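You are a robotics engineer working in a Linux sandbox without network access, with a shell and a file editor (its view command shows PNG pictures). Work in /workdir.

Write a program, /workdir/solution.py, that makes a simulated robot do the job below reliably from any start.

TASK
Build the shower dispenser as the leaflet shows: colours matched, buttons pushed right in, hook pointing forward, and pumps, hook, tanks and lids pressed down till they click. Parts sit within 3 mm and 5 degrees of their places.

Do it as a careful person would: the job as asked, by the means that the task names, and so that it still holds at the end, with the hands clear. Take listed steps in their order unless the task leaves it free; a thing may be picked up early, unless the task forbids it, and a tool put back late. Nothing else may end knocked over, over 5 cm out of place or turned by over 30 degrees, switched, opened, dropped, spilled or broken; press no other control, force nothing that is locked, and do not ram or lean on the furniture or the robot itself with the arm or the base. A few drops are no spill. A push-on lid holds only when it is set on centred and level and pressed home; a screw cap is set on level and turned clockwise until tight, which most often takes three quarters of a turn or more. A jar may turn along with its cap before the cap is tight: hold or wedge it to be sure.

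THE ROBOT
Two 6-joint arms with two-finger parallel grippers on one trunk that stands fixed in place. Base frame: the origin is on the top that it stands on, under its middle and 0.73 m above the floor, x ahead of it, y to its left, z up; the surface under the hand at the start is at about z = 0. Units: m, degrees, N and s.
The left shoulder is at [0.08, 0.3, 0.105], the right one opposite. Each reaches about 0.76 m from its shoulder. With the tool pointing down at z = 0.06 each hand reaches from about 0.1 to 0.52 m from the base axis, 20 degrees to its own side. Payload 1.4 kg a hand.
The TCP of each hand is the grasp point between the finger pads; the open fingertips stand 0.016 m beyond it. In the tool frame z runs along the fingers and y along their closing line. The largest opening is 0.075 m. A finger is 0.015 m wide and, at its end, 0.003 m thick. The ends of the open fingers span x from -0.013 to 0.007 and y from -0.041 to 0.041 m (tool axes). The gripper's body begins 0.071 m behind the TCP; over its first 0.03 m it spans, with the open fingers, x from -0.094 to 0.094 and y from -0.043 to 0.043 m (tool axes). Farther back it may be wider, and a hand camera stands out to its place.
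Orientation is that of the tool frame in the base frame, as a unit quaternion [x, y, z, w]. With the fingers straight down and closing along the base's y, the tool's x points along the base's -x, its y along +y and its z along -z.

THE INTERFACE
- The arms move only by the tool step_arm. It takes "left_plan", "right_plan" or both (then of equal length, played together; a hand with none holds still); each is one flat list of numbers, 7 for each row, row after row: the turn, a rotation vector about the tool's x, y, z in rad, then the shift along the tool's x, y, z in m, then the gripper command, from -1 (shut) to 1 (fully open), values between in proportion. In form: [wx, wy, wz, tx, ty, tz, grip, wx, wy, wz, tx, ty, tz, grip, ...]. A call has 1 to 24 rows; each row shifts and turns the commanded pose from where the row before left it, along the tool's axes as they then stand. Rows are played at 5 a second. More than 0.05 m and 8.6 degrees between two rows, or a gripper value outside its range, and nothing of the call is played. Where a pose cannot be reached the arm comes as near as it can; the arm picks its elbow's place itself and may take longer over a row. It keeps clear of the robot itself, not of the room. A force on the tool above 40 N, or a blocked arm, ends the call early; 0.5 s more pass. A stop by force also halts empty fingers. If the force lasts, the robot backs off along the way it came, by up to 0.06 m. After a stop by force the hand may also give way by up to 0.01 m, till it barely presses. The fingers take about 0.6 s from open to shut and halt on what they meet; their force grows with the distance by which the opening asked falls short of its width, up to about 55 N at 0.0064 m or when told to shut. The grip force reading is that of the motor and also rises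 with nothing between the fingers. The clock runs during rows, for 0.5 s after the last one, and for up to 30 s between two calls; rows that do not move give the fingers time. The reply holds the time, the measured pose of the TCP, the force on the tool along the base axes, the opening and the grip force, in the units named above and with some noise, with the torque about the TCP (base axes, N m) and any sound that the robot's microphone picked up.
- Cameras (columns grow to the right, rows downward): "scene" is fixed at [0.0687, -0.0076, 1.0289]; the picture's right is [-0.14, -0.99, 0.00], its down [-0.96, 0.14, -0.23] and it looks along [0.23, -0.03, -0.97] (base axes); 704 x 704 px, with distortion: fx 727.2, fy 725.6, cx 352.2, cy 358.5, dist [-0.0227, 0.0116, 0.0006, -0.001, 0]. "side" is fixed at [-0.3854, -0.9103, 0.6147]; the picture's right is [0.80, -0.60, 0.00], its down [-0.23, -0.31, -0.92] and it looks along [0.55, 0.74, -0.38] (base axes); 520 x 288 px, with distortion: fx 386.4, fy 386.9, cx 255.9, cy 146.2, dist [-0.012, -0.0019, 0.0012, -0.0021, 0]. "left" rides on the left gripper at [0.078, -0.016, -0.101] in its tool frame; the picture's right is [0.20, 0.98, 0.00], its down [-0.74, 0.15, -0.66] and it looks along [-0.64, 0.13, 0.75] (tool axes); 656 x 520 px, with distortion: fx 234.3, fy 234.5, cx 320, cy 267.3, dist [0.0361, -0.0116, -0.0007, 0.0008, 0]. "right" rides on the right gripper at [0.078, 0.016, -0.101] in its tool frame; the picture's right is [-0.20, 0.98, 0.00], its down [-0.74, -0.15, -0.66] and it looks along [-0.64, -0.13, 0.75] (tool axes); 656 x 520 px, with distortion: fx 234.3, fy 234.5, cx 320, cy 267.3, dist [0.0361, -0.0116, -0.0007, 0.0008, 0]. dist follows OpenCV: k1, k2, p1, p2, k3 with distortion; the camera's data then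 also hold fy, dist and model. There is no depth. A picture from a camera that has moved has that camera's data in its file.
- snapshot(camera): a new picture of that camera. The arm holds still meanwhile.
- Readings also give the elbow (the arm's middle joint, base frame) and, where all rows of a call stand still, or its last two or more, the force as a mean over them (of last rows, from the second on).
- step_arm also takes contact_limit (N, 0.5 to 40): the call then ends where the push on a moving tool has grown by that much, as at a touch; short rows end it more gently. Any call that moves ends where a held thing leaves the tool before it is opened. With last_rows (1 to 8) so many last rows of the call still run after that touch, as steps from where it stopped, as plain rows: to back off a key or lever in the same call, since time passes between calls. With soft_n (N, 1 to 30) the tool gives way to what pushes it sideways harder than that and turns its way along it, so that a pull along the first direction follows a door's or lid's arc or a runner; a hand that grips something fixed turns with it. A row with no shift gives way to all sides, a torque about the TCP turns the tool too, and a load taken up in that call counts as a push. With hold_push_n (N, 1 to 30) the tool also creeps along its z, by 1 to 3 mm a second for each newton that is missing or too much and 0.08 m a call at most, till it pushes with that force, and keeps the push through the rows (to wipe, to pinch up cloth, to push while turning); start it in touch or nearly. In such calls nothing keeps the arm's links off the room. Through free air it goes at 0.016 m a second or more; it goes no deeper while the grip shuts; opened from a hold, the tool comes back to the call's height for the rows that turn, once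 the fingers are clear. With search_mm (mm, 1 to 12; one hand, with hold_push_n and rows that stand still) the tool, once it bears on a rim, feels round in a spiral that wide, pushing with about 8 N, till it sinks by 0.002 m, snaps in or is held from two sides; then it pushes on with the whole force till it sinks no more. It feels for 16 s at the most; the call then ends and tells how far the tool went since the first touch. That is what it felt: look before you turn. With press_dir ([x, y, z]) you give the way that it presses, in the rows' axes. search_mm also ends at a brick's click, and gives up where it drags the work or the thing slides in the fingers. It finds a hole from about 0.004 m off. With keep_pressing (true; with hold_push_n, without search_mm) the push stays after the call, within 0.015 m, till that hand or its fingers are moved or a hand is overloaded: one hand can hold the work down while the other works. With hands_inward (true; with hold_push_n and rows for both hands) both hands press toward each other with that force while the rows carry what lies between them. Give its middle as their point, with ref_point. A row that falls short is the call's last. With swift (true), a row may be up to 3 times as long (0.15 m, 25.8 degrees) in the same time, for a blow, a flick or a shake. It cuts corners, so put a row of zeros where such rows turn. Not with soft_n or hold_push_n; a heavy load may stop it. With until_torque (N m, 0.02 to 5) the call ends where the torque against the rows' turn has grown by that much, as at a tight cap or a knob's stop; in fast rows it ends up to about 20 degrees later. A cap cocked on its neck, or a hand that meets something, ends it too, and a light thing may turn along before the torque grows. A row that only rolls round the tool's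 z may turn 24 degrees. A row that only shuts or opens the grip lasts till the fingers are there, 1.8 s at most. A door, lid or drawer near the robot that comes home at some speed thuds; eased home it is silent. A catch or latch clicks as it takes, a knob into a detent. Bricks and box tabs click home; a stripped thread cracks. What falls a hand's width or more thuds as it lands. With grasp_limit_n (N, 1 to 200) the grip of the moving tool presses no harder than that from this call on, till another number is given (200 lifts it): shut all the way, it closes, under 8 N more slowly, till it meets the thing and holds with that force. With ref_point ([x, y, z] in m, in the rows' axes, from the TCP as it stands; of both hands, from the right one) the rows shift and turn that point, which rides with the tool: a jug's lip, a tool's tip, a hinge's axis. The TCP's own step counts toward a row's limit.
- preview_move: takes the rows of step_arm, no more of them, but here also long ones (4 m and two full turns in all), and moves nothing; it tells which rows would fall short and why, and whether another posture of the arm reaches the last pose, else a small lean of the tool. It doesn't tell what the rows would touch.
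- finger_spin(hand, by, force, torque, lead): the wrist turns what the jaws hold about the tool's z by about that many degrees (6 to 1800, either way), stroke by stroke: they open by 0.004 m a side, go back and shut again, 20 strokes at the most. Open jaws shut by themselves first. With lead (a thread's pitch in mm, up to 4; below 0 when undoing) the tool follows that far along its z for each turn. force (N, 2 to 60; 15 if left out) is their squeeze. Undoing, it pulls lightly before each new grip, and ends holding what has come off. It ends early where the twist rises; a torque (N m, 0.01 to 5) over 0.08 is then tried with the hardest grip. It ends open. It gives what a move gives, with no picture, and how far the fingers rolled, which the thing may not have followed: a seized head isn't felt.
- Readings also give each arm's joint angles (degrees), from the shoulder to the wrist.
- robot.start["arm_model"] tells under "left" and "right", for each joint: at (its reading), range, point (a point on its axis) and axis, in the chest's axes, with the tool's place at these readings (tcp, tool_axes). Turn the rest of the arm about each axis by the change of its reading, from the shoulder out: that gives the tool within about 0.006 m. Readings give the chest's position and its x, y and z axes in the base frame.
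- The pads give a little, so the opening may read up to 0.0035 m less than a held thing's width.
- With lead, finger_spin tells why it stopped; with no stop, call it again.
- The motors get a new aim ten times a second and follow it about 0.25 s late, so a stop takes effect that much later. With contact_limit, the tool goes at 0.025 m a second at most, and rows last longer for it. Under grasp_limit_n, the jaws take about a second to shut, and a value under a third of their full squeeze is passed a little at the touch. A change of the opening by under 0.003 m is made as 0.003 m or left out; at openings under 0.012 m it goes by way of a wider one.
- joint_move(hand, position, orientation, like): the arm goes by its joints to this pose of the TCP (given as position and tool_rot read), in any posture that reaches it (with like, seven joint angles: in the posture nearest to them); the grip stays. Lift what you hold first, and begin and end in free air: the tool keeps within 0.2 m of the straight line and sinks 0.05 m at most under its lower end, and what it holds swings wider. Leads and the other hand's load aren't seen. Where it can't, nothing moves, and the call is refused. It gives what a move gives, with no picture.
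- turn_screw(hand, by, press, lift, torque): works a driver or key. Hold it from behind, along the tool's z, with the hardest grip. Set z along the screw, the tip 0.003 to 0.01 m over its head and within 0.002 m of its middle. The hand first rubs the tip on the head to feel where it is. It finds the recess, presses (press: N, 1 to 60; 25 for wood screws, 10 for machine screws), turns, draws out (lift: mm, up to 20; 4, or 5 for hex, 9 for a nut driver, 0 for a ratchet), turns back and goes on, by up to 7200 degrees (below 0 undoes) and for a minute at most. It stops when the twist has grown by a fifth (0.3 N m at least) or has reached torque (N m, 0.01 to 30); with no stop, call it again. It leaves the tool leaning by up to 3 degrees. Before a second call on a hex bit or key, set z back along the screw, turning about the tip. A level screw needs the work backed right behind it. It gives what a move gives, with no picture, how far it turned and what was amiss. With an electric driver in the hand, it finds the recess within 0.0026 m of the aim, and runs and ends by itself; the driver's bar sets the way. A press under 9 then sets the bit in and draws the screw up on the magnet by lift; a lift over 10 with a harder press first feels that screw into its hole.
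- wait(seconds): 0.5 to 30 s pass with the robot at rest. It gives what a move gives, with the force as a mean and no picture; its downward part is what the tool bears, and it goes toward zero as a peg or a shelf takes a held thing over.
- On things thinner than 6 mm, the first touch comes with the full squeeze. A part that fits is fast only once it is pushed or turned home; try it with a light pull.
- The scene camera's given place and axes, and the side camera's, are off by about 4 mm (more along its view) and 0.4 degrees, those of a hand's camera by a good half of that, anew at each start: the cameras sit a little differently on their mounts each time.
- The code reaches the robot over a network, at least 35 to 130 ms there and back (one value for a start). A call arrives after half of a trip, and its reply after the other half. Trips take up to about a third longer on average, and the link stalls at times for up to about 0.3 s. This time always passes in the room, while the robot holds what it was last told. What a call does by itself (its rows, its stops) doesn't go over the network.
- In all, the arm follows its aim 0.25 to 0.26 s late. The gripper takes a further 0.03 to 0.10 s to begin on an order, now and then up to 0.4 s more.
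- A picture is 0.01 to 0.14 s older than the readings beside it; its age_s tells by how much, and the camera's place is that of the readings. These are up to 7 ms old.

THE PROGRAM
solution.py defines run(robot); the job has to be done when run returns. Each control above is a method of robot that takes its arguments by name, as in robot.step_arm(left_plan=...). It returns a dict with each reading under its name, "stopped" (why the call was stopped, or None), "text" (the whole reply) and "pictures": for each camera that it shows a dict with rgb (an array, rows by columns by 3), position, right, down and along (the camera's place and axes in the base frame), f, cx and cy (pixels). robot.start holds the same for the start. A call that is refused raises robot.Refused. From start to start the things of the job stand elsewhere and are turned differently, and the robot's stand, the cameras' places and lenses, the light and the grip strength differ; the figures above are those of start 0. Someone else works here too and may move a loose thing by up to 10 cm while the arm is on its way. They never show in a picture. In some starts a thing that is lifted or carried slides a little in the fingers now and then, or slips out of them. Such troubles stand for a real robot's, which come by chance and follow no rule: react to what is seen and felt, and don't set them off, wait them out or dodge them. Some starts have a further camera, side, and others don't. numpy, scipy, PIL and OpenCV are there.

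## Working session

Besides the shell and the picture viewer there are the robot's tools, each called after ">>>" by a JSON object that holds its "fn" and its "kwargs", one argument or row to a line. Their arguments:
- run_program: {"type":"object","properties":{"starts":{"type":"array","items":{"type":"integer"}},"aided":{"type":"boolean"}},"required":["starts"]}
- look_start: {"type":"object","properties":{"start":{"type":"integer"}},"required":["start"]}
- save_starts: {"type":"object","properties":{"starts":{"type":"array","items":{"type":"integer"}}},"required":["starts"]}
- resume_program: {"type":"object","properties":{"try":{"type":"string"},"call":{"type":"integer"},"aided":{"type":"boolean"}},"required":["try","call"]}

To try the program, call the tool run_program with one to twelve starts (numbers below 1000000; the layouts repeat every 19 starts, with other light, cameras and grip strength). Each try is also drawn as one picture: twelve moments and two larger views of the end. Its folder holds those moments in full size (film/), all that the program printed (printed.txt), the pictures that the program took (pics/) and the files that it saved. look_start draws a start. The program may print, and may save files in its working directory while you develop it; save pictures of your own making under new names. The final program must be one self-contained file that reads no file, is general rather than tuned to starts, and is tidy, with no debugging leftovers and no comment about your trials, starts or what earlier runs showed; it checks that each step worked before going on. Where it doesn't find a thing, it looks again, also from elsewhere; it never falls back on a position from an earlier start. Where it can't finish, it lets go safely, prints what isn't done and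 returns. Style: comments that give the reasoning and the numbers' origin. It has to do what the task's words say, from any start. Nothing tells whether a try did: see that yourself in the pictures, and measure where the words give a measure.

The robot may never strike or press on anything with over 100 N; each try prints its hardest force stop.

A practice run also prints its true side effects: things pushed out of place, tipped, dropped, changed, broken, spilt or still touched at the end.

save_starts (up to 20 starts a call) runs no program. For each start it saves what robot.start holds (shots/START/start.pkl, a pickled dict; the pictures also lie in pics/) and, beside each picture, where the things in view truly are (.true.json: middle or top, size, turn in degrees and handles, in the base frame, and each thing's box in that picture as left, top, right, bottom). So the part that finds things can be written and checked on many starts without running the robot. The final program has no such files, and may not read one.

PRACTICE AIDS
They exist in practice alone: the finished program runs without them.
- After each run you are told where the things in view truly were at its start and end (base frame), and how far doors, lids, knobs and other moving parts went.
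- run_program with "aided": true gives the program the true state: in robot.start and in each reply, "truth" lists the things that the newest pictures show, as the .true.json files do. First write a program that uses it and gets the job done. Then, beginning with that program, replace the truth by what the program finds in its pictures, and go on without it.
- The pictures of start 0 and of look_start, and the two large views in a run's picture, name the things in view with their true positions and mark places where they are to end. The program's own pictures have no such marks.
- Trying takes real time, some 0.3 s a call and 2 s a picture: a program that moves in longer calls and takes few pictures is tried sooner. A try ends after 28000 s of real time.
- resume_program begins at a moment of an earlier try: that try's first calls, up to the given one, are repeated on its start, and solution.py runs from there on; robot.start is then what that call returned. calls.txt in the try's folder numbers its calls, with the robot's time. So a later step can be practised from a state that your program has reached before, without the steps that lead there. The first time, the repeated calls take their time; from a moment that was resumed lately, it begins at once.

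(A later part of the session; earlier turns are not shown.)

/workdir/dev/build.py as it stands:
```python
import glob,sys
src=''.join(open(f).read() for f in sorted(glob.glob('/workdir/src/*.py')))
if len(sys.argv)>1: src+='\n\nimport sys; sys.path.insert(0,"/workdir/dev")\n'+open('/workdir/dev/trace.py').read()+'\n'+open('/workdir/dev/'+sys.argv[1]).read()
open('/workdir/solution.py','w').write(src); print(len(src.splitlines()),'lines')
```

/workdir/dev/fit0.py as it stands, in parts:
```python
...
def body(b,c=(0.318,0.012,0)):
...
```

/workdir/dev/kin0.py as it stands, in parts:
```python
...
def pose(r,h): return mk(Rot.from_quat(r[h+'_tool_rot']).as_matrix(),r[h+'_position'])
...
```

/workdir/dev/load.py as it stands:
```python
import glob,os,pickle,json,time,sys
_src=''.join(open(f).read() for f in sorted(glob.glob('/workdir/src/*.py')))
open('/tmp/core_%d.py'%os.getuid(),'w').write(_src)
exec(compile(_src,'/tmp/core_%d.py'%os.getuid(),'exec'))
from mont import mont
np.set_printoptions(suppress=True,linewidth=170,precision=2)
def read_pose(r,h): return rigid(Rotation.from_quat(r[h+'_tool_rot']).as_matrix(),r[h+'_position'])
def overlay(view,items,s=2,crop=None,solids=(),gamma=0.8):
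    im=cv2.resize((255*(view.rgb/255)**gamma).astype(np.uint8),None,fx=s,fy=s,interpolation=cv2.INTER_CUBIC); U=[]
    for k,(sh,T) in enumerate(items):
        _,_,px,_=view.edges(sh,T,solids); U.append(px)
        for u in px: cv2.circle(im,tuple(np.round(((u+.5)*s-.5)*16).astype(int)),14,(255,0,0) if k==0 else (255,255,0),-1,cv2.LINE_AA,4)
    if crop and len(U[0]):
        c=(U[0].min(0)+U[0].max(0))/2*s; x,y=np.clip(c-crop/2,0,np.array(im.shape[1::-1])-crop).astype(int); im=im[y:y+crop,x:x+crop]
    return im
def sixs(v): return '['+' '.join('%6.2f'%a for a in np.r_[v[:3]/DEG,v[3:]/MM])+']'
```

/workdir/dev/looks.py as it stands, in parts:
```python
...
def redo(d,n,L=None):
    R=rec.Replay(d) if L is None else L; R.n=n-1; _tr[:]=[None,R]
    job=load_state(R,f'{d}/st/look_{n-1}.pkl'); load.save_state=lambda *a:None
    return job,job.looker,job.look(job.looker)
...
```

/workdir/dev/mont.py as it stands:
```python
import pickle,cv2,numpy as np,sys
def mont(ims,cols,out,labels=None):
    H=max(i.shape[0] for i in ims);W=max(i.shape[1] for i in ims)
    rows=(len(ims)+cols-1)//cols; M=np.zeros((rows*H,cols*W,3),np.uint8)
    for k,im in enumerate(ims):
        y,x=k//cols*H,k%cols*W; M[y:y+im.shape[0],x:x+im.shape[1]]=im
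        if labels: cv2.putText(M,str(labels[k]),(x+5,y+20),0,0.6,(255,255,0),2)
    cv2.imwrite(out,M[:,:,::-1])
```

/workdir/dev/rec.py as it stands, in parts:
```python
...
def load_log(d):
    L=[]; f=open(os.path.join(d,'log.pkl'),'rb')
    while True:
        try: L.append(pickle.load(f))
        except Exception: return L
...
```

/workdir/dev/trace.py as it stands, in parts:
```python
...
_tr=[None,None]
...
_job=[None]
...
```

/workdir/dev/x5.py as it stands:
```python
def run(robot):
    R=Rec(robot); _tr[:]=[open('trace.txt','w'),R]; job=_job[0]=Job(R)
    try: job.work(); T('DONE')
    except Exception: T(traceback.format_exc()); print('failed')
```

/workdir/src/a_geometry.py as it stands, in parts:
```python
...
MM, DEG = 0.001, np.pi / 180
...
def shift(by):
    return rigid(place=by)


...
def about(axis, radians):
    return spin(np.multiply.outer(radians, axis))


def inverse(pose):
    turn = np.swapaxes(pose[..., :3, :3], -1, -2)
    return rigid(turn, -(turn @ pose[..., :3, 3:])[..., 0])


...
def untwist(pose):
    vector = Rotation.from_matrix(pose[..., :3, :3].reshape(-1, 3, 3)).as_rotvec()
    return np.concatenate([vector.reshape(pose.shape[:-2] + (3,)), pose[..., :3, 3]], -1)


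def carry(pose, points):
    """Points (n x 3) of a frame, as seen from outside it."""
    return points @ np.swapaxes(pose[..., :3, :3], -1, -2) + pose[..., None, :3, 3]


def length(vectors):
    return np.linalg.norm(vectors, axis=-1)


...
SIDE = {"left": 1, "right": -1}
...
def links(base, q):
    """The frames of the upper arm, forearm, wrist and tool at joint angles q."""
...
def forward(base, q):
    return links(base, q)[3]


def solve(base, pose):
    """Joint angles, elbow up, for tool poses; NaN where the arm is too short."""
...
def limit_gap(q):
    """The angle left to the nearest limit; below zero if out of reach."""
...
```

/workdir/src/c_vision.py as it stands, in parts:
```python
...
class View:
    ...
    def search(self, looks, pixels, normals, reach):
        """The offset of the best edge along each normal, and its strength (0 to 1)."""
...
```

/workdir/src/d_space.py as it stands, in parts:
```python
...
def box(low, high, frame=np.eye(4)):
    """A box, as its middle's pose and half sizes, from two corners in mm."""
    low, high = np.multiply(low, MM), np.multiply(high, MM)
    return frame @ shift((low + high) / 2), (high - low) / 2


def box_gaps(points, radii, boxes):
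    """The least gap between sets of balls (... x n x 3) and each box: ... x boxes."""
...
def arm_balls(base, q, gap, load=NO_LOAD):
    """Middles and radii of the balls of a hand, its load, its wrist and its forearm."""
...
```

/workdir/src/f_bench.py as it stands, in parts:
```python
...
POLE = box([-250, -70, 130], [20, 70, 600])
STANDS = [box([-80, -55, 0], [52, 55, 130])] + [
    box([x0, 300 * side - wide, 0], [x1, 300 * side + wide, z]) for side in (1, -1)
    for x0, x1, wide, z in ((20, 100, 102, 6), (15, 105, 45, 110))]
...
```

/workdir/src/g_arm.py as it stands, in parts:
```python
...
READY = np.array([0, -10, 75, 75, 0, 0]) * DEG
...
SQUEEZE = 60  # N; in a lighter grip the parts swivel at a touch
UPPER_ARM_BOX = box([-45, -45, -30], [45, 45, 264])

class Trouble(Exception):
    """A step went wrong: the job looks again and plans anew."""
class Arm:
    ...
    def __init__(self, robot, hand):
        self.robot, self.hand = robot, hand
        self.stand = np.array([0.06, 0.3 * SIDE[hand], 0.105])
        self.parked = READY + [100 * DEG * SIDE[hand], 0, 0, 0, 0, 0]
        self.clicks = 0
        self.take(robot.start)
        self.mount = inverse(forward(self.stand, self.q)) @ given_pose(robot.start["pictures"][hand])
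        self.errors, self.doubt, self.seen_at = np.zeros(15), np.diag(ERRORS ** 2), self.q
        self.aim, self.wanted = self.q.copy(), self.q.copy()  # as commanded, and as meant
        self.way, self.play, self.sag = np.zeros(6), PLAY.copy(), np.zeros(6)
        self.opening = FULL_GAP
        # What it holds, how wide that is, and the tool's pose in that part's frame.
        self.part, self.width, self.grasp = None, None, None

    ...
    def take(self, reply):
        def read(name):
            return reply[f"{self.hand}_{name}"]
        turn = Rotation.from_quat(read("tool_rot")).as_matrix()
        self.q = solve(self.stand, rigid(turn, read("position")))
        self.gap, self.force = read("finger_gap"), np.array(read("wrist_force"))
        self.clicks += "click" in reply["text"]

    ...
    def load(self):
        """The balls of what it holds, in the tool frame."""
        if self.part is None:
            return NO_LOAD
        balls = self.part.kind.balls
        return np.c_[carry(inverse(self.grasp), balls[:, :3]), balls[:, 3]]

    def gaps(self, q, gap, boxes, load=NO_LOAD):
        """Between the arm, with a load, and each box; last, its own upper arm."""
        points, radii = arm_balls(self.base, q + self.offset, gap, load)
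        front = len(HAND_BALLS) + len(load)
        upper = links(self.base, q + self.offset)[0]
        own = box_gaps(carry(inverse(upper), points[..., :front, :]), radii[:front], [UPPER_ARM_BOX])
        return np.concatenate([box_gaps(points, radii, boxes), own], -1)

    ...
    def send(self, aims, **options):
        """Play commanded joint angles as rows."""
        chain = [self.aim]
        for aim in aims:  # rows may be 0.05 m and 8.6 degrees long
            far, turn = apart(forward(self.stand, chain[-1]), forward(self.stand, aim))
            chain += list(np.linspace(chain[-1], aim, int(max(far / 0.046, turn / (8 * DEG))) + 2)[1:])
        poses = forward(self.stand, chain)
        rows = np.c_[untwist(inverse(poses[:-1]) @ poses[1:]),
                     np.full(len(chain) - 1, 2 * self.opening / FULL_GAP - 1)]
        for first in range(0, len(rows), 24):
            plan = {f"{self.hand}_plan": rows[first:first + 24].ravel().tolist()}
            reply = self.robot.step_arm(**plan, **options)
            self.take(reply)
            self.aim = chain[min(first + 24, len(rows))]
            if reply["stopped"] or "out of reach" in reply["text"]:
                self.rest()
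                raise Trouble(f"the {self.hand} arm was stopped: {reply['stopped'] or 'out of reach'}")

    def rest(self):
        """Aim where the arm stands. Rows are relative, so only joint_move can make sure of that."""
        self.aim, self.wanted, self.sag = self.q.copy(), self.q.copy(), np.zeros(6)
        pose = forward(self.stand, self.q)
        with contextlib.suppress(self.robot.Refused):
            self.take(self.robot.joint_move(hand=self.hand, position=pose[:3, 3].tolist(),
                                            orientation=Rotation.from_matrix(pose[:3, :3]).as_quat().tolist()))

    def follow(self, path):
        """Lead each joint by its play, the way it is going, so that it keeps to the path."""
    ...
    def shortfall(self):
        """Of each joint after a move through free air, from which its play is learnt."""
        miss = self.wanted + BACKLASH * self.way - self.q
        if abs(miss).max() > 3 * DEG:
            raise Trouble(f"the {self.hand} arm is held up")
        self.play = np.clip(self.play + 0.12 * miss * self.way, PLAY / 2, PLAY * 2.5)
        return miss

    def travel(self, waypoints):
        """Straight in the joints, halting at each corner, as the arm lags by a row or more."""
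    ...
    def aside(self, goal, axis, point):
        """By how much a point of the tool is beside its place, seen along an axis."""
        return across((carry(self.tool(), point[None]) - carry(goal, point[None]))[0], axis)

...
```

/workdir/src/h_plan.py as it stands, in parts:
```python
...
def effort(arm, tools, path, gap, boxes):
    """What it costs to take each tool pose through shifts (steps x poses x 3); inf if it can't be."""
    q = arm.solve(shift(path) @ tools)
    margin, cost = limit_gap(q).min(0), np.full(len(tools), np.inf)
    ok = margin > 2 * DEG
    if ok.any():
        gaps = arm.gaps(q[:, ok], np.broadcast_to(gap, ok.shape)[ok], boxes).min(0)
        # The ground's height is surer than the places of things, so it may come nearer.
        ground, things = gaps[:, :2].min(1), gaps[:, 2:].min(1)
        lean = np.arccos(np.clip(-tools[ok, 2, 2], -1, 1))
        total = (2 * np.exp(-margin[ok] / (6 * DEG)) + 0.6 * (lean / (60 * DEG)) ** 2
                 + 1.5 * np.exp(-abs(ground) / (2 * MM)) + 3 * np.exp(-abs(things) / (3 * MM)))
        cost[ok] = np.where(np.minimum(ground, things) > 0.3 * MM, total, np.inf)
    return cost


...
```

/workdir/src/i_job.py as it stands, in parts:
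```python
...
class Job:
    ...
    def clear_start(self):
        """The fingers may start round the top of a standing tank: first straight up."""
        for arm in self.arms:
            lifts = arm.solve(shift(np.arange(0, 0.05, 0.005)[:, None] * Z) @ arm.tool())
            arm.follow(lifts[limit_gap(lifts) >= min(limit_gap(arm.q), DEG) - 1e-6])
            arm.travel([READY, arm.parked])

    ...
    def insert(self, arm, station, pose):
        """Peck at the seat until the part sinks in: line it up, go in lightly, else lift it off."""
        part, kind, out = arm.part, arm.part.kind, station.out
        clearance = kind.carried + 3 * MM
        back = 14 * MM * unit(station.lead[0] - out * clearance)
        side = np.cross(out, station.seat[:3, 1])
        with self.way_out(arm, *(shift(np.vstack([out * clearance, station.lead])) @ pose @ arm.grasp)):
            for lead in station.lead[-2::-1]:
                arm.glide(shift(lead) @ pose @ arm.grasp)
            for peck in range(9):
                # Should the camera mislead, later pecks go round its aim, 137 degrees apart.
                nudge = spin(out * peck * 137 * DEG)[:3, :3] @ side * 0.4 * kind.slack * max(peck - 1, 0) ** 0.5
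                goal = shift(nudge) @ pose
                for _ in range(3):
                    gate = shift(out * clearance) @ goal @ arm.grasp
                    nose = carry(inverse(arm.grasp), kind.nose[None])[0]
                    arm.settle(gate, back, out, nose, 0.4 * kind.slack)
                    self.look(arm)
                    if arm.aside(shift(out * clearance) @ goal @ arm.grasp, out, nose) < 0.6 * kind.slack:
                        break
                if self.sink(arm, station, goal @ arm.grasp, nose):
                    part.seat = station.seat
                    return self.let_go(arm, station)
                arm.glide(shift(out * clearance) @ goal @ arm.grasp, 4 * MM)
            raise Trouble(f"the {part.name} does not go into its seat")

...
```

```bash
cd /workdir/dev && python3 - <<'EOF'
import rec
L=rec.load_log('../runs/011_start21')
for nm,k,r in L:
    if nm=='preview_move': print({a:(len(b) if isinstance(b,list) else b) for a,b in k.items()},r)
EOF
cat > t30.py <<'EOF'
from looks import *
d='../runs/012_start19'; job,arm,v=redo(d,176); b=job.bench
print(b.body[:3,3], arm.q/DEG, arm.errors[:6]/DEG, arm.errors[6:9]/MM)
L=rec.load_log(d); r=L[177][2]; T=read_pose(r,'right'); q=solve(arm.stand,T); print(q/DEG, T)
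g=arm.gaps(q,0.024,STANDS+[POLE]); print(g/MM)
for f in links(arm.stand,q): print(f[:3,3])
print(carry(T,np.array([[-44,0,-175],[78,0,-101],[-94,0,-80]])*MM))
EOF
python3 t30.py
```

```text
 176    0.0   reg right True 0.70/472 x2 [ 0.10 -0.27  0.10 -0.46 -0.35  0.24] 0.2s
 176    0.0   hand 0.78/80 [ 0.02 -0.35 -0.01 -0.43 -0.02  0.36] gap 22.7
 176    0.0     true [-100. -231.   87.] tilt 2 yaw 144.0, est-true [-0.5 -0.2  3. ]
[0.32 0.   0.  ] [ 75.57 -19.77 141.67  69.63  34.61 -72.93] [ 0.69  0.26 -0.1  -0.4   2.11  3.1 ] [  2.64 -12.96  -0.96]
[ 76.02 -12.61 148.44  58.44  35.09 -72.08] [[ 0.72 -0.48  0.51  0.21]
 [-0.35 -0.88 -0.33 -0.22]
 [ 0.61  0.06 -0.79  0.05]
 [ 0.    0.    0.    1.  ]]
[ 45.12 303.4  332.76  41.24  32.9   60.65  26.14]
[ 0.06 -0.28  0.1 ]
[ 0.05 -0.34  0.36]
[ 0.1  -0.13  0.23]
[ 0.21 -0.22  0.05]
[[ 0.09 -0.14  0.16]
 [ 0.22 -0.21  0.18]
 [ 0.11 -0.16  0.06]]
```

```bash
cd /workdir/dev && cat > x6.py <<'EOF'
def run(robot):
    R=Rec(robot); _tr[:]=[open('trace.txt','w'),R]; job=_job[0]=Job(R)
    job.clear_start(); rng=np.random.default_rng(1); out=[]
    for arm in job.arms[::-1]:
        arm.travel([READY]); n=0
        side=SIDE[arm.hand]
        while n<(330 if arm.hand=='right' else 90):
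            lean=rng.uniform(0,85)*DEG; yaw=rng.uniform(0,360)*DEG; roll=rng.uniform(0,360)*DEG
            P=shift([rng.uniform(0.08,0.33),side*rng.uniform(-0.2,0.55),rng.uniform(0.01,0.2)])@about(Z,yaw)@about(Y,np.pi-lean)@about(Z,roll)
            q=solve(arm.stand,P)
            if not limit_gap(q)>2*DEG: continue
            g=arm.gaps(q,0.075,[box([-500,-900,-50],[900,900,0])]+STANDS+[POLE])
            if g[0]<0.003 or not -0.03<g[1:].min()<0.07: continue
            qs=np.linspace(arm.aim,q,25)
            if limit_gap(qs).min()<0: continue
            poses=forward(arm.stand,qs)
            rows=np.c_[untwist(inverse(poses[:-1])@poses[1:]),np.ones(24)]
            try: r=R.preview_move(**{arm.hand+'_plan':rows.ravel().tolist()}); txt=r['text']
            except R.Refused as e: txt='REFUSED '+str(e)
            out.append((arm.hand,qs,txt)); n+=1
        arm.travel([arm.parked])
    pickle.dump(out,open('prev.pkl','wb')); print('done')
EOF
python3 build.py x6.py
```

```text
1923 lines
```

>>> {"fn": "run_program", "kwargs": {
  "starts": [19]
}}

```text
start 19: the program ran to its end; ended at 71 s after 430 calls; force stops 0; side effects: none; picture: runs/013_start19/film.png
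truly, at the start (base frame, m): blue push button middle [0.257, -0.278, 0.023], turned 70.0 degrees; pink push button middle [0.255, 0.2, 0.023], turned 135.0 degrees; green push button middle [0.196, 0.261, 0.023], turned 82.0 degrees; pump unit middle [0.488, 0.269, 0.012], turned 53.0 degrees; blue shampoo tank middle [0.366, -0.174, 0.039], turned 85.0 degrees; blue tank lid middle [0.31, 0.34, 0.021], turned -80.0 degrees; pump unit middle [0.336, 0.217, 0.024], turned 64.0 degrees; pink conditioner tank middle [0.412, 0.305, 0.06], turned -90.0 degrees; pink tank lid middle [0.448, -0.261, 0.021], turned -148.0 degrees; pump unit middle [0.356, -0.303, 0.024], turned 158.0 degrees; green body wash tank middle [0.408, 0.168, 0.039], turned 168.0 degrees; green tank lid middle [0.322, -0.25, 0.021], turned -90.0 degrees; flannel hook middle [0.242, -0.149, 0.02], turned -110.0 degrees; small yellow t-shirt middle [0.407, 0.529, 0.028], its own corners (two of the hem, then the upper outer ends) [[0.344, 0.547, 0.002], [0.373, 0.46, 0.002], [0.403, 0.433, 0.001], [0.363, 0.611, 0.001]], the middle of its top edge [0.507, 0.508, 0.002], 20% lying open; brown work board middle [0.322, 0.025, 0.01], turned -90.0 degrees; dispenser body middle [0.318, 0.012, 0.057], turned -90.0 degrees
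truly, at the end (base frame, m): blue push button middle [0.257, -0.278, 0.023], turned 70.0 degrees; pink push button middle [0.255, 0.2, 0.023], turned 135.0 degrees; green push button middle [0.196, 0.261, 0.023], turned 82.0 degrees; pump unit middle [0.488, 0.269, 0.012], turned 53.0 degrees; blue shampoo tank middle [0.366, -0.174, 0.039], turned 85.0 degrees; blue tank lid middle [0.31, 0.34, 0.021], turned -80.0 degrees; pump unit middle [0.336, 0.217, 0.024], turned 64.0 degrees; pink conditioner tank middle [0.412, 0.305, 0.06], turned -90.0 degrees; pink tank lid middle [0.448, -0.261, 0.021], turned -148.0 degrees; pump unit middle [0.356, -0.303, 0.024], turned 158.0 degrees; green body wash tank middle [0.408, 0.168, 0.039], turned 168.0 degrees; green tank lid middle [0.322, -0.25, 0.021], turned -90.0 degrees; flannel hook middle [0.242, -0.149, 0.02], turned -110.0 degrees
done
```

```bash
cd /workdir/dev && cat > t31.py <<'EOF'
from load import *
import re,collections
out=pickle.load(open('../runs/013_start19/prev.pkl','rb'))
print(collections.Counter(re.sub(r'[\d.]+','N',t)[:150] for _,_,t in out).most_common(12))
for _,_,t in out[:6]: print(t[:400])
EOF
python3 t31.py
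```

```text
[('every row is in reach', 387), ("right hand would fall short: row N, N (row N: the arm would meet the robot's body; short by N m and N degrees; no clear posture reaches the last pose ", 11), ("right hand would fall short: row N (row N: the arm would meet the robot's body; short by N m and N degrees; no clear posture reaches the last pose fro", 8), ("right hand would fall short: row N, N, N (row N: the arm would meet the robot's body; short by N m and N degrees; no clear posture reaches the last po", 4), ('right hand would fall short: row N (row N: the arm would meet the other arm; short by N m and N degrees; no clear posture reaches the last pose from h', 2), ("left hand would fall short: row N (row N: the arm would meet the robot's body; short by N m and N degrees; no clear posture reaches the last pose from", 2), ("left hand would fall short: row N, N (row N: the arm would meet the robot's body; short by N m and N degrees; no clear posture reaches the last pose f", 2), ("right hand would fall short: row N, N, N, N, N (row N: the arm would meet the robot's body; short by N m and N degrees; no clear posture reaches the l", 1), ("right hand would fall short: row N, N, N, N (row N: the arm would meet the robot's body; short by N m and N degrees; no clear posture reaches the last", 1), ("left hand would fall short: row N, N, N, N (row N: the arm would meet the robot's body; short by N m and N degrees; no clear posture reaches the last ", 1), ("left hand would fall short: row N, N, N (row N: the arm would meet the robot's body; short by N m and N degrees; no clear posture reaches the last pos", 1)]
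every row is in reach
every row is in reach
right hand would fall short: row 23, 24 (row 23: the arm would meet the robot's body; short by 0.012 m and 4.0 degrees; no clear posture reaches the last pose from here; it does with the tool turned by [-18.0, 24.0, -6.0] degrees about the base axes)
every row is in reach
every row is in reach
every row is in reach
```

```bash
cd /workdir/dev && cat > t31.py <<'EOF'
from load import *
import re,collections
out=pickle.load(open('../runs/013_start19/prev.pkl','rb'))
names=['fing']*42+['palm']*12+['motor']*3+['cam']*2+['stalk']*2+['wrist']*3+['fore']*4
B=STANDS+[POLE]; bn=['trunk','footL','colL','footR','colR','pole']
def info(h,q):
    base=np.array([0.06,0.3*SIDE[h],0.105]); pts,rad=arm_balls(base,q,0.075)
    G=np.array([box_gaps(p[None],r,B) for p,r in zip(pts,rad)])
    up=links(base,q)[0]; own=np.array([box_gaps(p[None],r,[UPPER_ARM_BOX])[0] for p,r in zip(carry(inverse(up),pts),rad)]); own[61:]=9
    G=np.c_[G,own]; i,j=np.unravel_index(G.argmin(),G.shape)
    return G.min()/MM,names[i],(bn+['upper'])[j],np.round(pts[i]/MM),own.min()/MM
ok=[]
for h,qs,t in out:
    m=re.search(r"\(row (\d+): (.*?); short by ([\d.]+) m",t)
    if m:
        k=int(m[1]); print(h,k,m[2][-12:],m[3],'%.0f %s %s %s own %.0f'%info(h,qs[k]),'| prev %.0f'%info(h,qs[k-1])[0],np.round(qs[k]/DEG))
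    else: ok.append(info(h,qs[-1]))
ok.sort(key=lambda a:a[0])
for o in ok[:25]: print('ok %.0f %s %s %s own %.0f'%o)
EOF
python3 t31.py
```

```text
right 23 robot's body 0.012 -10 fing upper [ 122. -266.  112.] own -10 | prev 0 [ 43. -45. 141.  71.  12. -38.]
right 23 robot's body 0.012 -14 fing upper [ 117. -251.  108.] own -14 | prev -12 [ 76. -43. 147.  67.  13. -70.]
right 23 robot's body 0.014 -19 fing upper [ 121. -277.  108.] own -19 | prev -10 [ -9. -26. 140.  75. -17. -55.]
right 24 robot's body 0.014 -8 palm upper [ 133. -347.  118.] own -8 | prev 4 [-43. -45. 151.  58.  -5.  43.]
right 24 robot's body 0.016 5 wrist pole [ -35. -115.  153.] own 26 | prev -12 [117. -13. 148.  54.  35. -99.]
right 23 robot's body 0.015 -13 fing upper [  88. -241.  113.] own -13 | prev -3 [ 72. -38. 139.  77. -12. -84.]
right 24 robot's body 0.012 1 fing upper [ 135. -330.  107.] own 1 | prev 3 [-22. -48. 146.  62.   5. -44.]
right 23 robot's body 0.011 -15 fing upper [  60. -364.  111.] own -15 | prev -7 [-67. -41. 138.  77.  10.  45.]
right 22 robot's body 0.007 -9 cam upper [  55. -382.  130.] own -9 | prev 2 [-92. -49. 140.  58. -51. -50.]
right 20 robot's body 0.014 -14 cam upper [ 121. -349.  149.] own -14 | prev -11 [  6. -13. 143.  54.  54.  -8.]
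right 23 robot's body 0.009 -10 fing upper [  58. -241.   82.] own -10 | prev -3 [ 72.   5. 130.  83.  -6. -37.]
right 24 robot's body 0.025 -19 fore pole [ 46.  50. 286.] own 220 | prev 1 [92. 31. 86. 31. 27. 11.]
right 22 robot's body 0.014 -9 fing upper [  77. -231.  105.] own -9 | prev 2 [ 81. -36. 141.  71.   7. -39.]
right 23 robot's body 0.014 -13 fing upper [ 119. -294.   89.] own -13 | prev -5 [ -8.  -7. 135.  82.   6.  71.]
right 23 robot's body 0.009 -8 cam upper [  30. -215.  178.] own -8 | prev -2 [ 73.  -5. 131.  79.  11.  40.]
right 23 robot's body 0.01 -15 cam upper [  81. -341.  161.] own -15 | prev -5 [-38. -44. 136.  66. -26. -33.]
right 21 robot's body 0.003 12 fing upper [ 128. -378.   82.] own 12 | prev 21 [-86.  -1. 144.  66. -42.  50.]
right 24 robot's body 0.014 -12 cam upper [ 107. -251.  146.] own -12 | prev -3 [ 35. -19. 137.  58.  -3.  -2.]
right 24 robot's body 0.013 2 fing colR [ 114. -244.  102.] own 2 | prev -1 [ 59. -50. 149.  64.  10.  97.]
right 24 robot's body 0.007 10 fing upper [ 115. -381.   89.] own 10 | prev 21 [-83.   2. 139.  68. -23.  53.]
right 24 he other arm 0.026 9 fore pole [ 74. -18. 314.] own 167 | prev 26 [ 87.  38.  66.  49.  40. -21.]
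right 22 robot's body 0.004 -7 cam upper [ 111. -264.  166.] own -7 | prev 3 [ 43. -23. 133.  63.  -5. -13.]
right 22 robot's body 0.01 -7 fing upper [ 112. -353.  107.] own -7 | prev 5 [-49. -38. 141.  70.  -3.  46.]
right 23 robot's body 0.01 -17 fing upper [  81. -366.  108.] own -17 | prev -7 [-45. -31. 140.  75.   3. -72.]
right 23 robot's body 0.003 -18 cam upper [  61. -287.  202.] own -18 | prev -10 [111. -37. 130.  79.  30.   8.]
right 24 robot's body 0.011 7 cam upper [ 143. -261.  138.] own 7 | prev 4 [ 81. -27. 146.  56.  10. -39.]
right 24 he other arm 0.011 -20 fore pole [ 45.  61. 296.] own 149 | prev 3 [ 92.  47.  53.  79.   2. -54.]
left 24 robot's body 0.009 -28 cam upper [ 64. 244. 162.] own -28 | prev -19 [-65.  -9. 137.  70.  -9. -21.]
left 21 robot's body 0.003 -20 cam upper [140. 337. 108.] own -20 | prev -11 [ 58. -39. 151.  32.  39.   2.]
left 22 robot's body 0.003 11 cam colL [121. 376.  67.] own 16 | prev 10 [ 71. -32. 154.  27.  57.  25.]
left 24 robot's body 0.013 5 cam upper [143. 263. 149.] own 5 | prev 3 [-79. -17. 144.  60. -14.  36.]
left 23 robot's body 0.005 -17 cam upper [142. 322. 115.] own -17 | prev -18 [ 52. -55. 152.  34.  24.  -6.]
left 23 robot's body 0.009 2 fing upper [121. 243. 132.] own 2 | prev 14 [-67. -44. 142.  71. -13. 104.]
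ok -28 cam pole [ 16. -27. 191.] own 135
ok -28 wrist pole [ 27. -80. 280.] own 59
ok -28 cam pole [ 16.  46. 227.] own 202
ok -28 cam pole [ 16.  -8. 240.] own 182
ok -27 palm pole [  7. -64. 269.] own 92
ok -25 cam upper [  83. -245.  155.] own -25
ok -25 cam trunk [ 51.  50. 118.] own 173
ok -24 cam pole [ 20.  70. 139.] own 94
ok -24 cam trunk [ 14.  55. 127.] own 205
ok -22 cam pole [ 22.  56. 201.] own 159
ok -21 motor trunk [ 59. -47. 145.] own 123
ok -21 palm pole [ -2. -70. 242.] own 60
ok -20 fing trunk [ 35.  44. 114.] own 55
ok -19 motor pole [ 39.  23. 214.] own 180
ok -19 palm trunk [ 37. -46. 132.] own 36
ok -18 palm trunk [ 55.  38. 124.] own 188
ok -17 cam pole [ 27. -38. 219.] own 122
ok -16 fing trunk [ 48. -26. 113.] own 103
ok -16 cam pole [ 28.  41. 223.] own 116
ok -16 cam upper [ 125. -347.  123.] own -16
ok -16 cam upper [ 67. 389. 132.] own -16
ok -14 cam upper [ 104. -333.  236.] own -14
ok -14 cam pole [ 29.  76. 211.] own 177
ok -13 palm pole [ 28. -54. 191.] own 117
ok -13 cam pole [ 31.  10. 273.] own 194
```

```bash
cd /workdir
python3 - <<'EOF'
def sub(p,a,b):
    s=open(p).read(); assert s.count(a)==1,(p,a,s.count(a)); open(p,'w').write(s.replace(a,b))
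g='src/g_arm.py'
sub(g,'UPPER_ARM_BOX = box([-45, -45, -30], [45, 45, 264])','UPPER_ARM_BOX = box([-52, -52, -40], [52, 52, 264])')
sub(g,'''        self.clicks = 0
''','''        self.clicks, self.shunned = 0, np.zeros((0, 6))  # heard so far; postures that it failed to reach
''')
sub(g,'''        self.clicks += "click" in reply["text"]''','''        self.clicks += any(sound in reply["text"] for sound in ("snap", "click"))''')
sub(g,'''                self.rest()
                raise Trouble(f"the {self.hand} arm was stopped: {reply['stopped'] or 'out of reach'}")

    def rest(self):
        """Aim where the arm stands. Rows are relative, so only joint_move can make sure of that."""
        self.aim, self.wanted, self.sag = self.q.copy(), self.q.copy(), np.zeros(6)
''','''                self.give_up(f"was stopped ({reply['stopped'] or 'out of reach'})")

    def give_up(self, why):
        """Aim where the arm stands. Rows are relative, so only joint_move can make sure of that."""
        self.shunned = np.vstack([self.shunned, self.wanted])
        self.aim, self.wanted, self.sag = self.q.copy(), self.q.copy(), np.zeros(6)
''')
sub(g,'''                                            orientation=Rotation.from_matrix(pose[:3, :3]).as_quat().tolist()))
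''','''                                            orientation=Rotation.from_matrix(pose[:3, :3]).as_quat().tolist()))
        raise Trouble(f"the {self.hand} arm {why}")
''')
sub(g,'''        if abs(miss).max() > 3 * DEG:
            raise Trouble(f"the {self.hand} arm is held up")
''','''        if abs(miss + self.sag).max() > 3 * DEG:
            self.give_up("is held up")
''')
h='src/h_plan.py'
sub(h,'''        total = (2 * np.exp(-margin[ok] / (6 * DEG)) + 0.6 * (lean / (60 * DEG)) ** 2
                 + 1.5 * np.exp(-abs(ground) / (2 * MM)) + 3 * np.exp(-abs(things) / (3 * MM)))
''','''        failed = length(q[:, ok, None] - arm.shunned).min(0)
        # The robot itself stops a hand up to 2 cm before it would touch its own arm.
        total = (2 * np.exp(-margin[ok] / (6 * DEG)) + 0.6 * (lean / (60 * DEG)) ** 2
                 + 1.5 * np.exp(-abs(ground) / (2 * MM)) + 3 * np.exp(-abs(things) / (3 * MM))
                 + 3 * np.exp(-abs(gaps[:, -1]) / (15 * MM)) + 2 * np.exp(-failed / (20 * DEG)).sum(1))
''')
j='src/i_job.py'
sub(j,'''                    if arm.aside(shift(out * clearance) @ goal @ arm.grasp, out, nose) < 0.6 * kind.slack:
                        break
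''','''                    aside = arm.aside(shift(out * clearance) @ goal @ arm.grasp, out, nose)
                    if aside < 0.6 * kind.slack:
                        break
                if aside > 2 * kind.slack:
                    raise Trouble(f"the {part.name} cannot be lined up")
''')
EOF
cd dev && python3 build.py x5.py && cat > tr.sh <<'EOF'
#!/bin/bash
# tr.sh RUN [from] [to] : compact trace
awk -v a=${2:-0} -v b=${3:-99999} '$1+0>=a && $1+0<=b || $1 !~ /^[0-9]+$/' /workdir/runs/$1/trace.txt | grep -v "reg .* True" | grep -v "review .* lost \[\] missing \[\]" | sed -E 's/^ *([0-9]+) +[0-9.]+ /\1 /; s/ +/ /g; s/\[ /[/g; s/ \]/]/g; s/\. / /g; s/\.\]/]/g; s/ [0-9.]+s / /; s/ [0-9.]+s$//' | cut -c1-220
EOF
chmod +x tr.sh
```

```text
1912 lines
```

>>> {"fn": "run_program", "kwargs": {
  "starts": [21,19,22],
  "aided": true
}}

```text
start 21: the program ran to its end; ended at 1436 s after 694 calls; force stops 0; side effects: sd button0 is still touched; picture: runs/014_start21/film.png
truly, at the start (base frame, m): blue push button middle [0.274, -0.345, 0.019], turned 6.0 degrees; pink push button middle [0.234, 0.187, 0.023], turned -90.0 degrees; green push button middle [0.237, 0.285, 0.023], turned -90.0 degrees; pump unit middle [0.293, 0.221, 0.024], turned -171.0 degrees; blue shampoo tank middle [0.432, -0.167, 0.039], turned -2.0 degrees; blue tank lid middle [0.322, 0.33, 0.021], turned -90.0 degrees; pump unit middle [0.333, 0.265, 0.024], turned -88.0 degrees; pink conditioner tank middle [0.448, 0.263, 0.039], turned -11.0 degrees; pink tank lid middle [0.412, -0.275, 0.021], turned -90.0 degrees; pump unit middle [0.426, -0.351, 0.017], turned -142.0 degrees; green body wash tank middle [0.412, 0.158, 0.039], turned -44.0 degrees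; green tank lid middle [0.325, -0.235, 0.021], turned 149.0 degrees; flannel hook middle [0.254, -0.186, 0.02], turned -158.0 degrees; small yellow t-shirt middle [0.407, 0.529, 0.028], its own corners (two of the hem, then the upper outer ends) [[0.344, 0.547, 0.002], [0.373, 0.46, 0.002], [0.403, 0.433, 0.001], [0.363, 0.611, 0.001]], the middle of its top edge [0.507, 0.508, 0.002], 20% lying open; brown work board middle [0.322, 0.025, 0.01], turned -90.0 degrees; dispenser body middle [0.318, 0.012, 0.057], turned -90.0 degrees
truly, at the end (base frame, m): blue push button middle [0.227, 0.09, 0.05], turned -91.0 degrees; pink push button middle [0.234, 0.187, 0.023], turned -90.0 degrees; green push button middle [0.318, 0.236, 0.031], turned -180.0 degrees; pump unit middle [0.326, -0.039, 0.055], turned -166.0 degrees; blue shampoo tank middle [0.432, -0.167, 0.039], turned -1.0 degrees; blue tank lid middle [0.325, 0.329, 0.021], turned -92.0 degrees; pump unit middle [0.326, 0.089, 0.055], turned -174.0 degrees; pink conditioner tank middle [0.448, 0.263, 0.039], turned -3.0 degrees; pink tank lid middle [0.412, -0.275, 0.021], turned -90.0 degrees; pump unit middle [0.326, 0.025, 0.055], turned 128.0 degrees; green body wash tank middle [0.412, 0.158, 0.039], turned -44.0 degrees; green tank lid middle [0.325, -0.235, 0.021], turned 149.0 degrees; flannel hook middle [0.255, -0.186, 0.02], turned -159.0 degrees; dispenser body middle [0.318, 0.012, 0.057], turned -90.0 degrees; brown work board middle [0.323, 0.025, 0.01], turned -90.0 degrees; teal gift box inner wall middle [0.116, 0.125, -0.239], turned to -0.0 degrees (shut 90.0, open 0.0)
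truly, parts that move: teal gift box inner wall turns from 90 (shut) to 0 (open) degrees: -0 at the start, -0 to -0 on the way, -0 at the end
Setback: the right arm was stopped (out of reach).
Setback: the green button does not go into its seat.
Setback: the left arm is held up.
Setback: the blue button does not go into its seat.
Setback: the left arm is held up.
Setback: there is no place for the blue button.
failed

start 19: the program ran to its end; ended at 1083 s after 481 calls; force stops 0; side effects: none; picture: runs/014_start19/film.png
truly, at the start (base frame, m): blue push button middle [0.257, -0.278, 0.023], turned 70.0 degrees; pink push button middle [0.255, 0.2, 0.023], turned 135.0 degrees; green push button middle [0.196, 0.261, 0.023], turned 82.0 degrees; pump unit middle [0.488, 0.269, 0.012], turned 53.0 degrees; blue shampoo tank middle [0.366, -0.174, 0.039], turned 85.0 degrees; blue tank lid middle [0.31, 0.34, 0.021], turned -80.0 degrees; pump unit middle [0.336, 0.217, 0.024], turned 64.0 degrees; pink conditioner tank middle [0.412, 0.305, 0.06], turned -90.0 degrees; pink tank lid middle [0.448, -0.261, 0.021], turned -148.0 degrees; pump unit middle [0.356, -0.303, 0.024], turned 158.0 degrees; green body wash tank middle [0.408, 0.168, 0.039], turned 168.0 degrees; green tank lid middle [0.322, -0.25, 0.021], turned -90.0 degrees; flannel hook middle [0.242, -0.149, 0.02], turned -110.0 degrees; small yellow t-shirt middle [0.407, 0.529, 0.028], its own corners (two of the hem, then the upper outer ends) [[0.344, 0.547, 0.002], [0.373, 0.46, 0.002], [0.403, 0.433, 0.001], [0.363, 0.611, 0.001]], the middle of its top edge [0.507, 0.508, 0.002], 20% lying open; brown work board middle [0.322, 0.025, 0.01], turned -90.0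 degrees; dispenser body middle [0.318, 0.012, 0.057], turned -90.0 degrees
truly, at the end (base frame, m): blue push button middle [0.266, 0.088, 0.035], turned 90.0 degrees; pink push button middle [0.257, 0.027, 0.023], turned 90.0 degrees; green push button middle [0.258, -0.04, 0.029], turned 90.0 degrees; pump unit middle [0.325, -0.039, 0.055], turned 172.0 degrees; blue shampoo tank middle [0.366, -0.174, 0.039], turned 85.0 degrees; blue tank lid middle [0.31, 0.34, 0.021], turned -80.0 degrees; pump unit middle [0.325, 0.089, 0.055], turned -135.0 degrees; pink conditioner tank middle [0.412, 0.305, 0.06], turned -90.0 degrees; pink tank lid middle [0.448, -0.261, 0.021], turned -148.0 degrees; pump unit middle [0.325, 0.025, 0.055], turned 168.0 degrees; green body wash tank middle [0.408, 0.168, 0.039], turned 168.0 degrees; green tank lid middle [0.322, -0.25, 0.021], turned -90.0 degrees; flannel hook middle [0.242, -0.149, 0.02], turned -110.0 degrees; dispenser body middle [0.318, 0.012, 0.057], turned -90.0 degrees; brown work board middle [0.322, 0.025, 0.01], turned -90.0 degrees; linen board middle [0.222, -0.2, -0.166], turned -90.0 degrees
Setback: the pink button is not in its seat.
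Setback: there is no way to take the pink button.
Setback: the blue button looks different each time.
Setback: the blue button does not go into its seat.
Setback: the blue button is not in its seat.
Setback: the left arm was stopped (out of reach).
failed

start 22: the program ran to its end; ended at 2225 s after 1168 calls; force stops 0; side effects: sd button0 is still touched; picture: runs/014_start22/film.png
truly, at the start (base frame, m): blue push button middle [0.226, -0.241, 0.023], turned -123.0 degrees; pink push button middle [0.277, 0.244, 0.023], turned 51.0 degrees; green push button middle [0.198, 0.365, 0.023], turned -33.0 degrees; pump unit middle [0.45, 0.158, 0.024], turned 148.0 degrees; blue shampoo tank middle [0.412, -0.125, 0.06], turned -90.0 degrees; blue tank lid middle [0.305, 0.404, 0.021], turned 13.0 degrees; pump unit middle [0.477, 0.294, 0.017], turned 23.0 degrees; pink conditioner tank middle [0.445, 0.368, 0.039], turned 40.0 degrees; pink tank lid middle [0.451, -0.293, 0.018], turned 179.0 degrees; pump unit middle [0.347, -0.276, 0.024], turned 133.0 degrees; green body wash tank middle [0.369, 0.285, 0.039], turned 175.0 degrees; green tank lid middle [0.335, -0.153, 0.021], turned -134.0 degrees; flannel hook middle [0.235, -0.136, 0.02], turned 91.0 degrees; dispenser body middle [0.318, 0.062, 0.057], turned -90.0 degrees; brown work board middle [0.322, 0.075, 0.01], turned -90.0 degrees; small yellow t-shirt middle [0.407, 0.579, 0.028], its own corners (two of the hem, then the upper outer ends) [[0.344, 0.597, 0.002], [0.373, 0.51, 0.002], [0.403, 0.483, 0.001], [0.363, 0.661, 0.001]], the middle of its top edge [0.507, 0.558, 0.002], 20% lying open
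truly, at the end (base frame, m): blue push button middle [0.229, 0.137, 0.055], turned -90.0 degrees; pink push button middle [0.423, 0.111, 0.031], turned 180.0 degrees; green push button middle [0.199, 0.366, 0.023], turned -33.0 degrees; pump unit middle [0.326, 0.011, 0.055], turned 154.0 degrees; blue shampoo tank middle [0.413, -0.125, 0.06], turned -90.0 degrees; blue tank lid middle [0.306, 0.404, 0.021], turned 13.0 degrees; pump unit middle [0.326, 0.075, 0.055], turned 138.0 degrees; pink conditioner tank middle [0.446, 0.368, 0.039], turned 41.0 degrees; pink tank lid middle [0.451, -0.297, 0.017], turned 180.0 degrees; pump unit middle [0.326, 0.139, 0.055], turned -147.0 degrees; green body wash tank middle [0.304, 0.326, 0.039], turned 13.0 degrees; green tank lid middle [0.336, -0.153, 0.021], turned -134.0 degrees; flannel hook middle [0.236, -0.136, 0.02], turned 91.0 degrees; dispenser body middle [0.319, 0.062, 0.057], turned -90.0 degrees; brown work board middle [0.323, 0.075, 0.01], turned -90.0 degrees; dispenser leaflet middle [0.592, 0.058, 0.133], turned -91.0 degrees
Setback: the blue button does not go into its seat.
Setback: the blue button does not go into its seat.
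Setback: the pink button does not go into its seat.
Setback: the pink button does not go into its seat.
Setback: the left arm is held up.
Setback: the blue button does not go into its seat.
failed
```

```bash
cd /workdir; grep -n "ADVANCE\|TROUBLE\|snap" runs/014_start19/trace.txt | cut -c1-100 | head -40; dev/tr.sh 014_start19 215 330 | grep -v " true \[" | head -120
```

```text
9:  37  110.8 ADVANCE ['pump', 'pump', 'pump']
41:  57  159.0 ADVANCE ['pump', 'pump', 'pump']
49:  67  186.8   TEXT heard: snap
54:  70  190.5 ADVANCE ['pump', 'pump']
106: 113  296.8 ADVANCE ['pump', 'pump']
114: 120  310.5   TEXT heard: snap
119: 123  314.1 ADVANCE ['pump']
170: 163  402.4 ADVANCE ['pump']
178: 171  418.0   TEXT heard: snap
183: 174  421.5 ADVANCE ['blue button', 'pink button', 'green button']
220: 201  484.3 ADVANCE ['blue button', 'pink button', 'green button']
223: 203  488.6 TROUBLE the pink button is not in its seat
224: 203  488.6 ADVANCE ['blue button', 'pink button', 'green button']
233: 209  512.9 TROUBLE there is no way to take the pink button
234: 209  512.9 ADVANCE ['blue button', 'pink button', 'green button']
273: 236  583.4 TROUBLE the blue button looks different each time
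274: 236  583.4 ADVANCE ['blue button', 'pink button', 'green button']
444: 383  852.2 TROUBLE the blue button does not go into its seat
460: 393  872.6 ADVANCE ['blue button', 'pink button', 'green button']
496: 420  936.4 ADVANCE ['blue button', 'pink button', 'green button']
499: 422  941.4 TROUBLE the blue button is not in its seat
500: 422  941.4 ADVANCE ['blue button', 'pink button', 'green button']
560: 472 1068.5 ADVANCE ['blue button', 'pink button', 'green button']
566: 478 1075.9 TROUBLE the left arm was stopped (out of reach)
567: 478 1075.9 ADVANCE ['blue button', 'pink button', 'green button']
215 reg right False 0.92/36 x6 [-0.06 0.12 -0.02 0.27 -0.03 -0.23]
216 settle x1 0.7 [0.41 -0.16 0.42 -0.29 0.66 -0.84]
217 glide [0.13 -0.7 -0.1] F [0.1 -0.1 3]
218 fingers 0.0 -> 37.2 54.9
219 glide [-0.6 0.7 -0.61] F [0.8 -1.3 -3]
220 reg right False 0.91/30 x6 [-0.00 0.00 -0.00 0.00 -0.00 -0.00]
220 hand 0.97/46 [0.22 0.18 -0.46 -0.72 0.15 2.43] gap 37.2
220 place stage [70 -320 23] up[0 0 1] lean 0
222 reg right False 0.93/27 x6 [-0.00 0.00 -0.00 0.00 0.00 -0.00]
222 hand 0.91/46 [-0.05 -0.09 -0.18 -0.27 0.09 0.41] gap 37.2
223 glide [-0.24 -1.72 1.42] F [-0.1 0.4 0.4]
224 glide [0.52 -2.21 1.31] F [-0.1 0.2 1.3]
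225 fingers 45.0 -> 45.1 0.1
226 glide [-0 -1.22 -0.37] F [-0.6 1.8 -4.3]
228 reg right False 0.69/11 x6 [-0.00 -0.00 -0.00 -0.00 0.00 -0.00]
228 review True lost ['pink lid'] missing []
232 reg right False 0.80/11 x6 [0.76 0.91 -0.28 5.34 -2.00 1.53]
232 review True lost ['pink lid'] missing []
236 reg right False 0.63/13 x6 [0.64 0.76 -0.17 4.59 -1.68 1.23]
236 review True lost ['pink lid'] missing []
236 TROUBLE the blue button looks different each time
236 ADVANCE ['blue button', 'pink button', 'green button']
244 reg right False 0.73/12 x6 [0.61 0.63 -0.24 3.83 -1.77 1.38]
244 review True lost ['pink lid'] missing []
248 reg right False 0.52/17 x6 [0.55 0.70 -0.14 4.27 -1.38 1.16]
248 review True lost ['pink lid'] missing []
249 settle x1 1.2 [0.20 0.24 0.13 -1.69 -0.46 -0.20]
250 glide [0.08 -0.71 0.08] F [0 -1.1 2.8]
251 fingers 0.0 -> 35.5 55.2
252 glide [0.13 -0.71 0.07] F [0.5 -0.5 -2]
253 reg right False 0.84/19 x6 [0.00 0.00 -0.00 0.00 -0.00 0.00]
253 hand 0.79/37 [-0.13 1.39 -0.28 -0.36 0.10 1.82] gap 35.5
253 place SEAT [-49 77 38] up[0 0 1] lean 41
256 hand 0.65/37 [0.08 -0.37 -0.21 0.15 -0.04 0.09] gap 35.3
257 glide [3.21 -2.11 0.84] F [-1.2 1.9 0.9]
262 settle x5 0.8 [0.14 -0.03 -0.13 -0.03 -0.58 0.62]
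263 hand 0.57/37 [-0.13 -0.38 0.02 -0.01 0.03 0.09] gap 35.3
266 settle x3 0.8 [-0.02 0.04 -0.20 0.92 0.10 0.30]
267 hand 0.65/37 [-0.01 0.24 -0.06 -0.03 0.03 -0.15] gap 35.3
267 gate [0.16 -0.24 0.22 0.46 -0.12 -0.81]
268 glide [-1.06 -0.21 0.13] F [-1.6 -3.8 -0.6]
269 bear 4 [4.97 -0.63 1.45] F [-1.5 0.7 -0.5] lag 2.6
270 bear 7 [9.9 -0.85 1.63] F [-6.3 0.3 -0.5] lag 4.8
272 hand 0.62/20 [0.10 0.37 -0.17 -0.57 -0.00 -0.34] gap 35.3
272 sink False [7.65 -0.7 0.75]
273 glide [3.97 -0.99 -0.67] F [0.8 6 0.6]
277 settle x4 0.8 [0.01 -0.21 0.18 -0.61 0.14 -0.46]
278 hand 0.69/40 [0.07 -22.12 -0.01 1.41 0.02 -2.92] gap 35.3
278 gate [0.16 22.37 -0.27 3.26 -0.47 6.01]
279 glide [-8.38 -1.28 3.29] F [-5.3 -5.8 -1.2]
280 bear 4 [-7.01 -0.73 3.93] F [-1 4.1 3.7] lag 4.0
281 bear 7 [-6.17 -0.59 3.72] F [-4.4 4 1.9] lag 6.4
283 hand 0.72/27 [-0.12 0.45 0.09 -0.12 -0.05 0.56] gap 35.3
283 sink False [-7.65 -0.83 3.72]
284 glide [2.96 -0.54 -1.55] F [3.1 5.2 0.5]
288 settle x4 0.0 [0.19 -0.00 -0.11 0.51 0.02 -0.19]
289 hand 0.81/26 [0.15 20.77 -0.24 0.34 0.15 2.84] gap 35.3
291 settle x2 0.7 [0.12 0.17 -0.14 -0.63 -0.64 0.57]
292 hand 0.64/37 [-0.14 0.08 0.10 -0.12 -0.05 0.08] gap 35.3
292 gate [0.04 -0.38 0.15 -0.39 0.75 -0.48]
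293 glide [-1.31 0.02 0.2] F [-2.2 -5.6 -1.1]
294 bear 4 [7.03 -0.77 2.11] F [-0.5 -0.6 -0.4] lag 2.6
295 bear 7 [10.11 -1.68 1.88] F [-8.2 -3.6 -1.2] lag 4.8
297 hand 0.66/21 [0.01 0.15 -0.03 -0.27 0.01 -0.15] gap 35.3
297 sink False [8 -0.56 0.39]
298 glide [2.14 -2.12 -2.04] F [1.3 5.2 -0.6]
301 settle x3 0.3 [-0.12 0.05 0.06 0.65 -0.01 -0.12]
302 hand 0.62/37 [-0.02 0.07 0.05 0.23 0.01 0.14] gap 35.3
302 gate [-0.09 -0.05 0.16 0.89 0.02 0.50]
303 glide [-0.25 0.2 0.15] F [-2.1 -4.5 -1.3]
304 bear 4 [6.57 0.4 1.57] F [-1.4 2.1 0.1] lag 2.5
305 bear 7 [10.15 -0.19 1.84] F [-7.2 -4.3 -1.8] lag 4.9
307 hand 0.66/21 [0.05 0.39 0.03 -0.37 0.07 -0.47] gap 35.1
307 sink False [7.42 -0.45 0.64]
308 glide [3.7 -0.39 0.16] F [1.7 4.6 1.4]
315 settle x7 0.7 [0.01 0.23 -0.23 0.87 -0.39 0.07]
316 hand 0.58/37 [0.04 0.17 -0.18 0.29 -0.04 0.32] gap 35.1
316 gate [0.30 -0.37 0.34 0.86 0.29 -0.59]
317 glide [-2.65 0.35 -0.85] F [-1.4 -3.9 -0.7]
318 bear 4 [4.85 -0.28 0.51] F [-0.5 0.9 -1.6] lag 2.6
319 bear 7 [8.73 -1.28 0.58] F [-5 2.7 -1.7] lag 4.9
321 hand 0.67/21 [0.08 0.26 -0.02 -0.19 0.10 -0.43] gap 35.1
321 sink False [6.63 -0.62 0.45]
322 glide [1.92 -2.9 -2.55] F [0.9 2.1 -0.3]
325 settle x3 0.6 [0.04 0.05 -0.01 -0.30 -0.55 0.69]
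326 hand 0.63/37 [-0.07 -1.12 -0.07 0.46 -0.05 0.52] gap 35.1
326 gate [0.11 1.14 0.26 -0.33 0.49 0.39]
327 glide [0.94 -0.55 0.58] F [-1.3 -2.9 -0.7]
328 bear 4 [7.98 -0.59 1.43] F [-2.6 -4 -1.9] lag 2.6
329 bear 7 [9.74 -1.12 1.51] F [-8.5 -3.9 -1.5] lag 4.8
 File "solution.py", line 1911, in run
 try: job.work(); T('DONE')
 ~~~~~~~~^^
 File "solution.py", line 1824, in work
 self.advance(waiting)
 ~~~~~~~~~~~~^^^^^^^^^
 File "solution.py", line 1851, in g
 r=f(*a,**k)
 File "solution.py", line 1795, in advance
 return self.press(seated[0])
 ~~~~~~~~~~^^^^^^^^^^^
 File "solution.py", line 1767, in press
 proud = max(self.measure(part, self.look(arm)), 0)
 ~~~~~~~~~~~~^^^^^^^^^^^^^^^^^^^^^^
 File "solution.py", line 1851, in g
 r=f(*a,**k)
 File "solution.py", line 1749, in measure
 raise Trouble(f"the {part.name} is not in its seat")
<run_path>.Trouble: the green button is not in its seat
```

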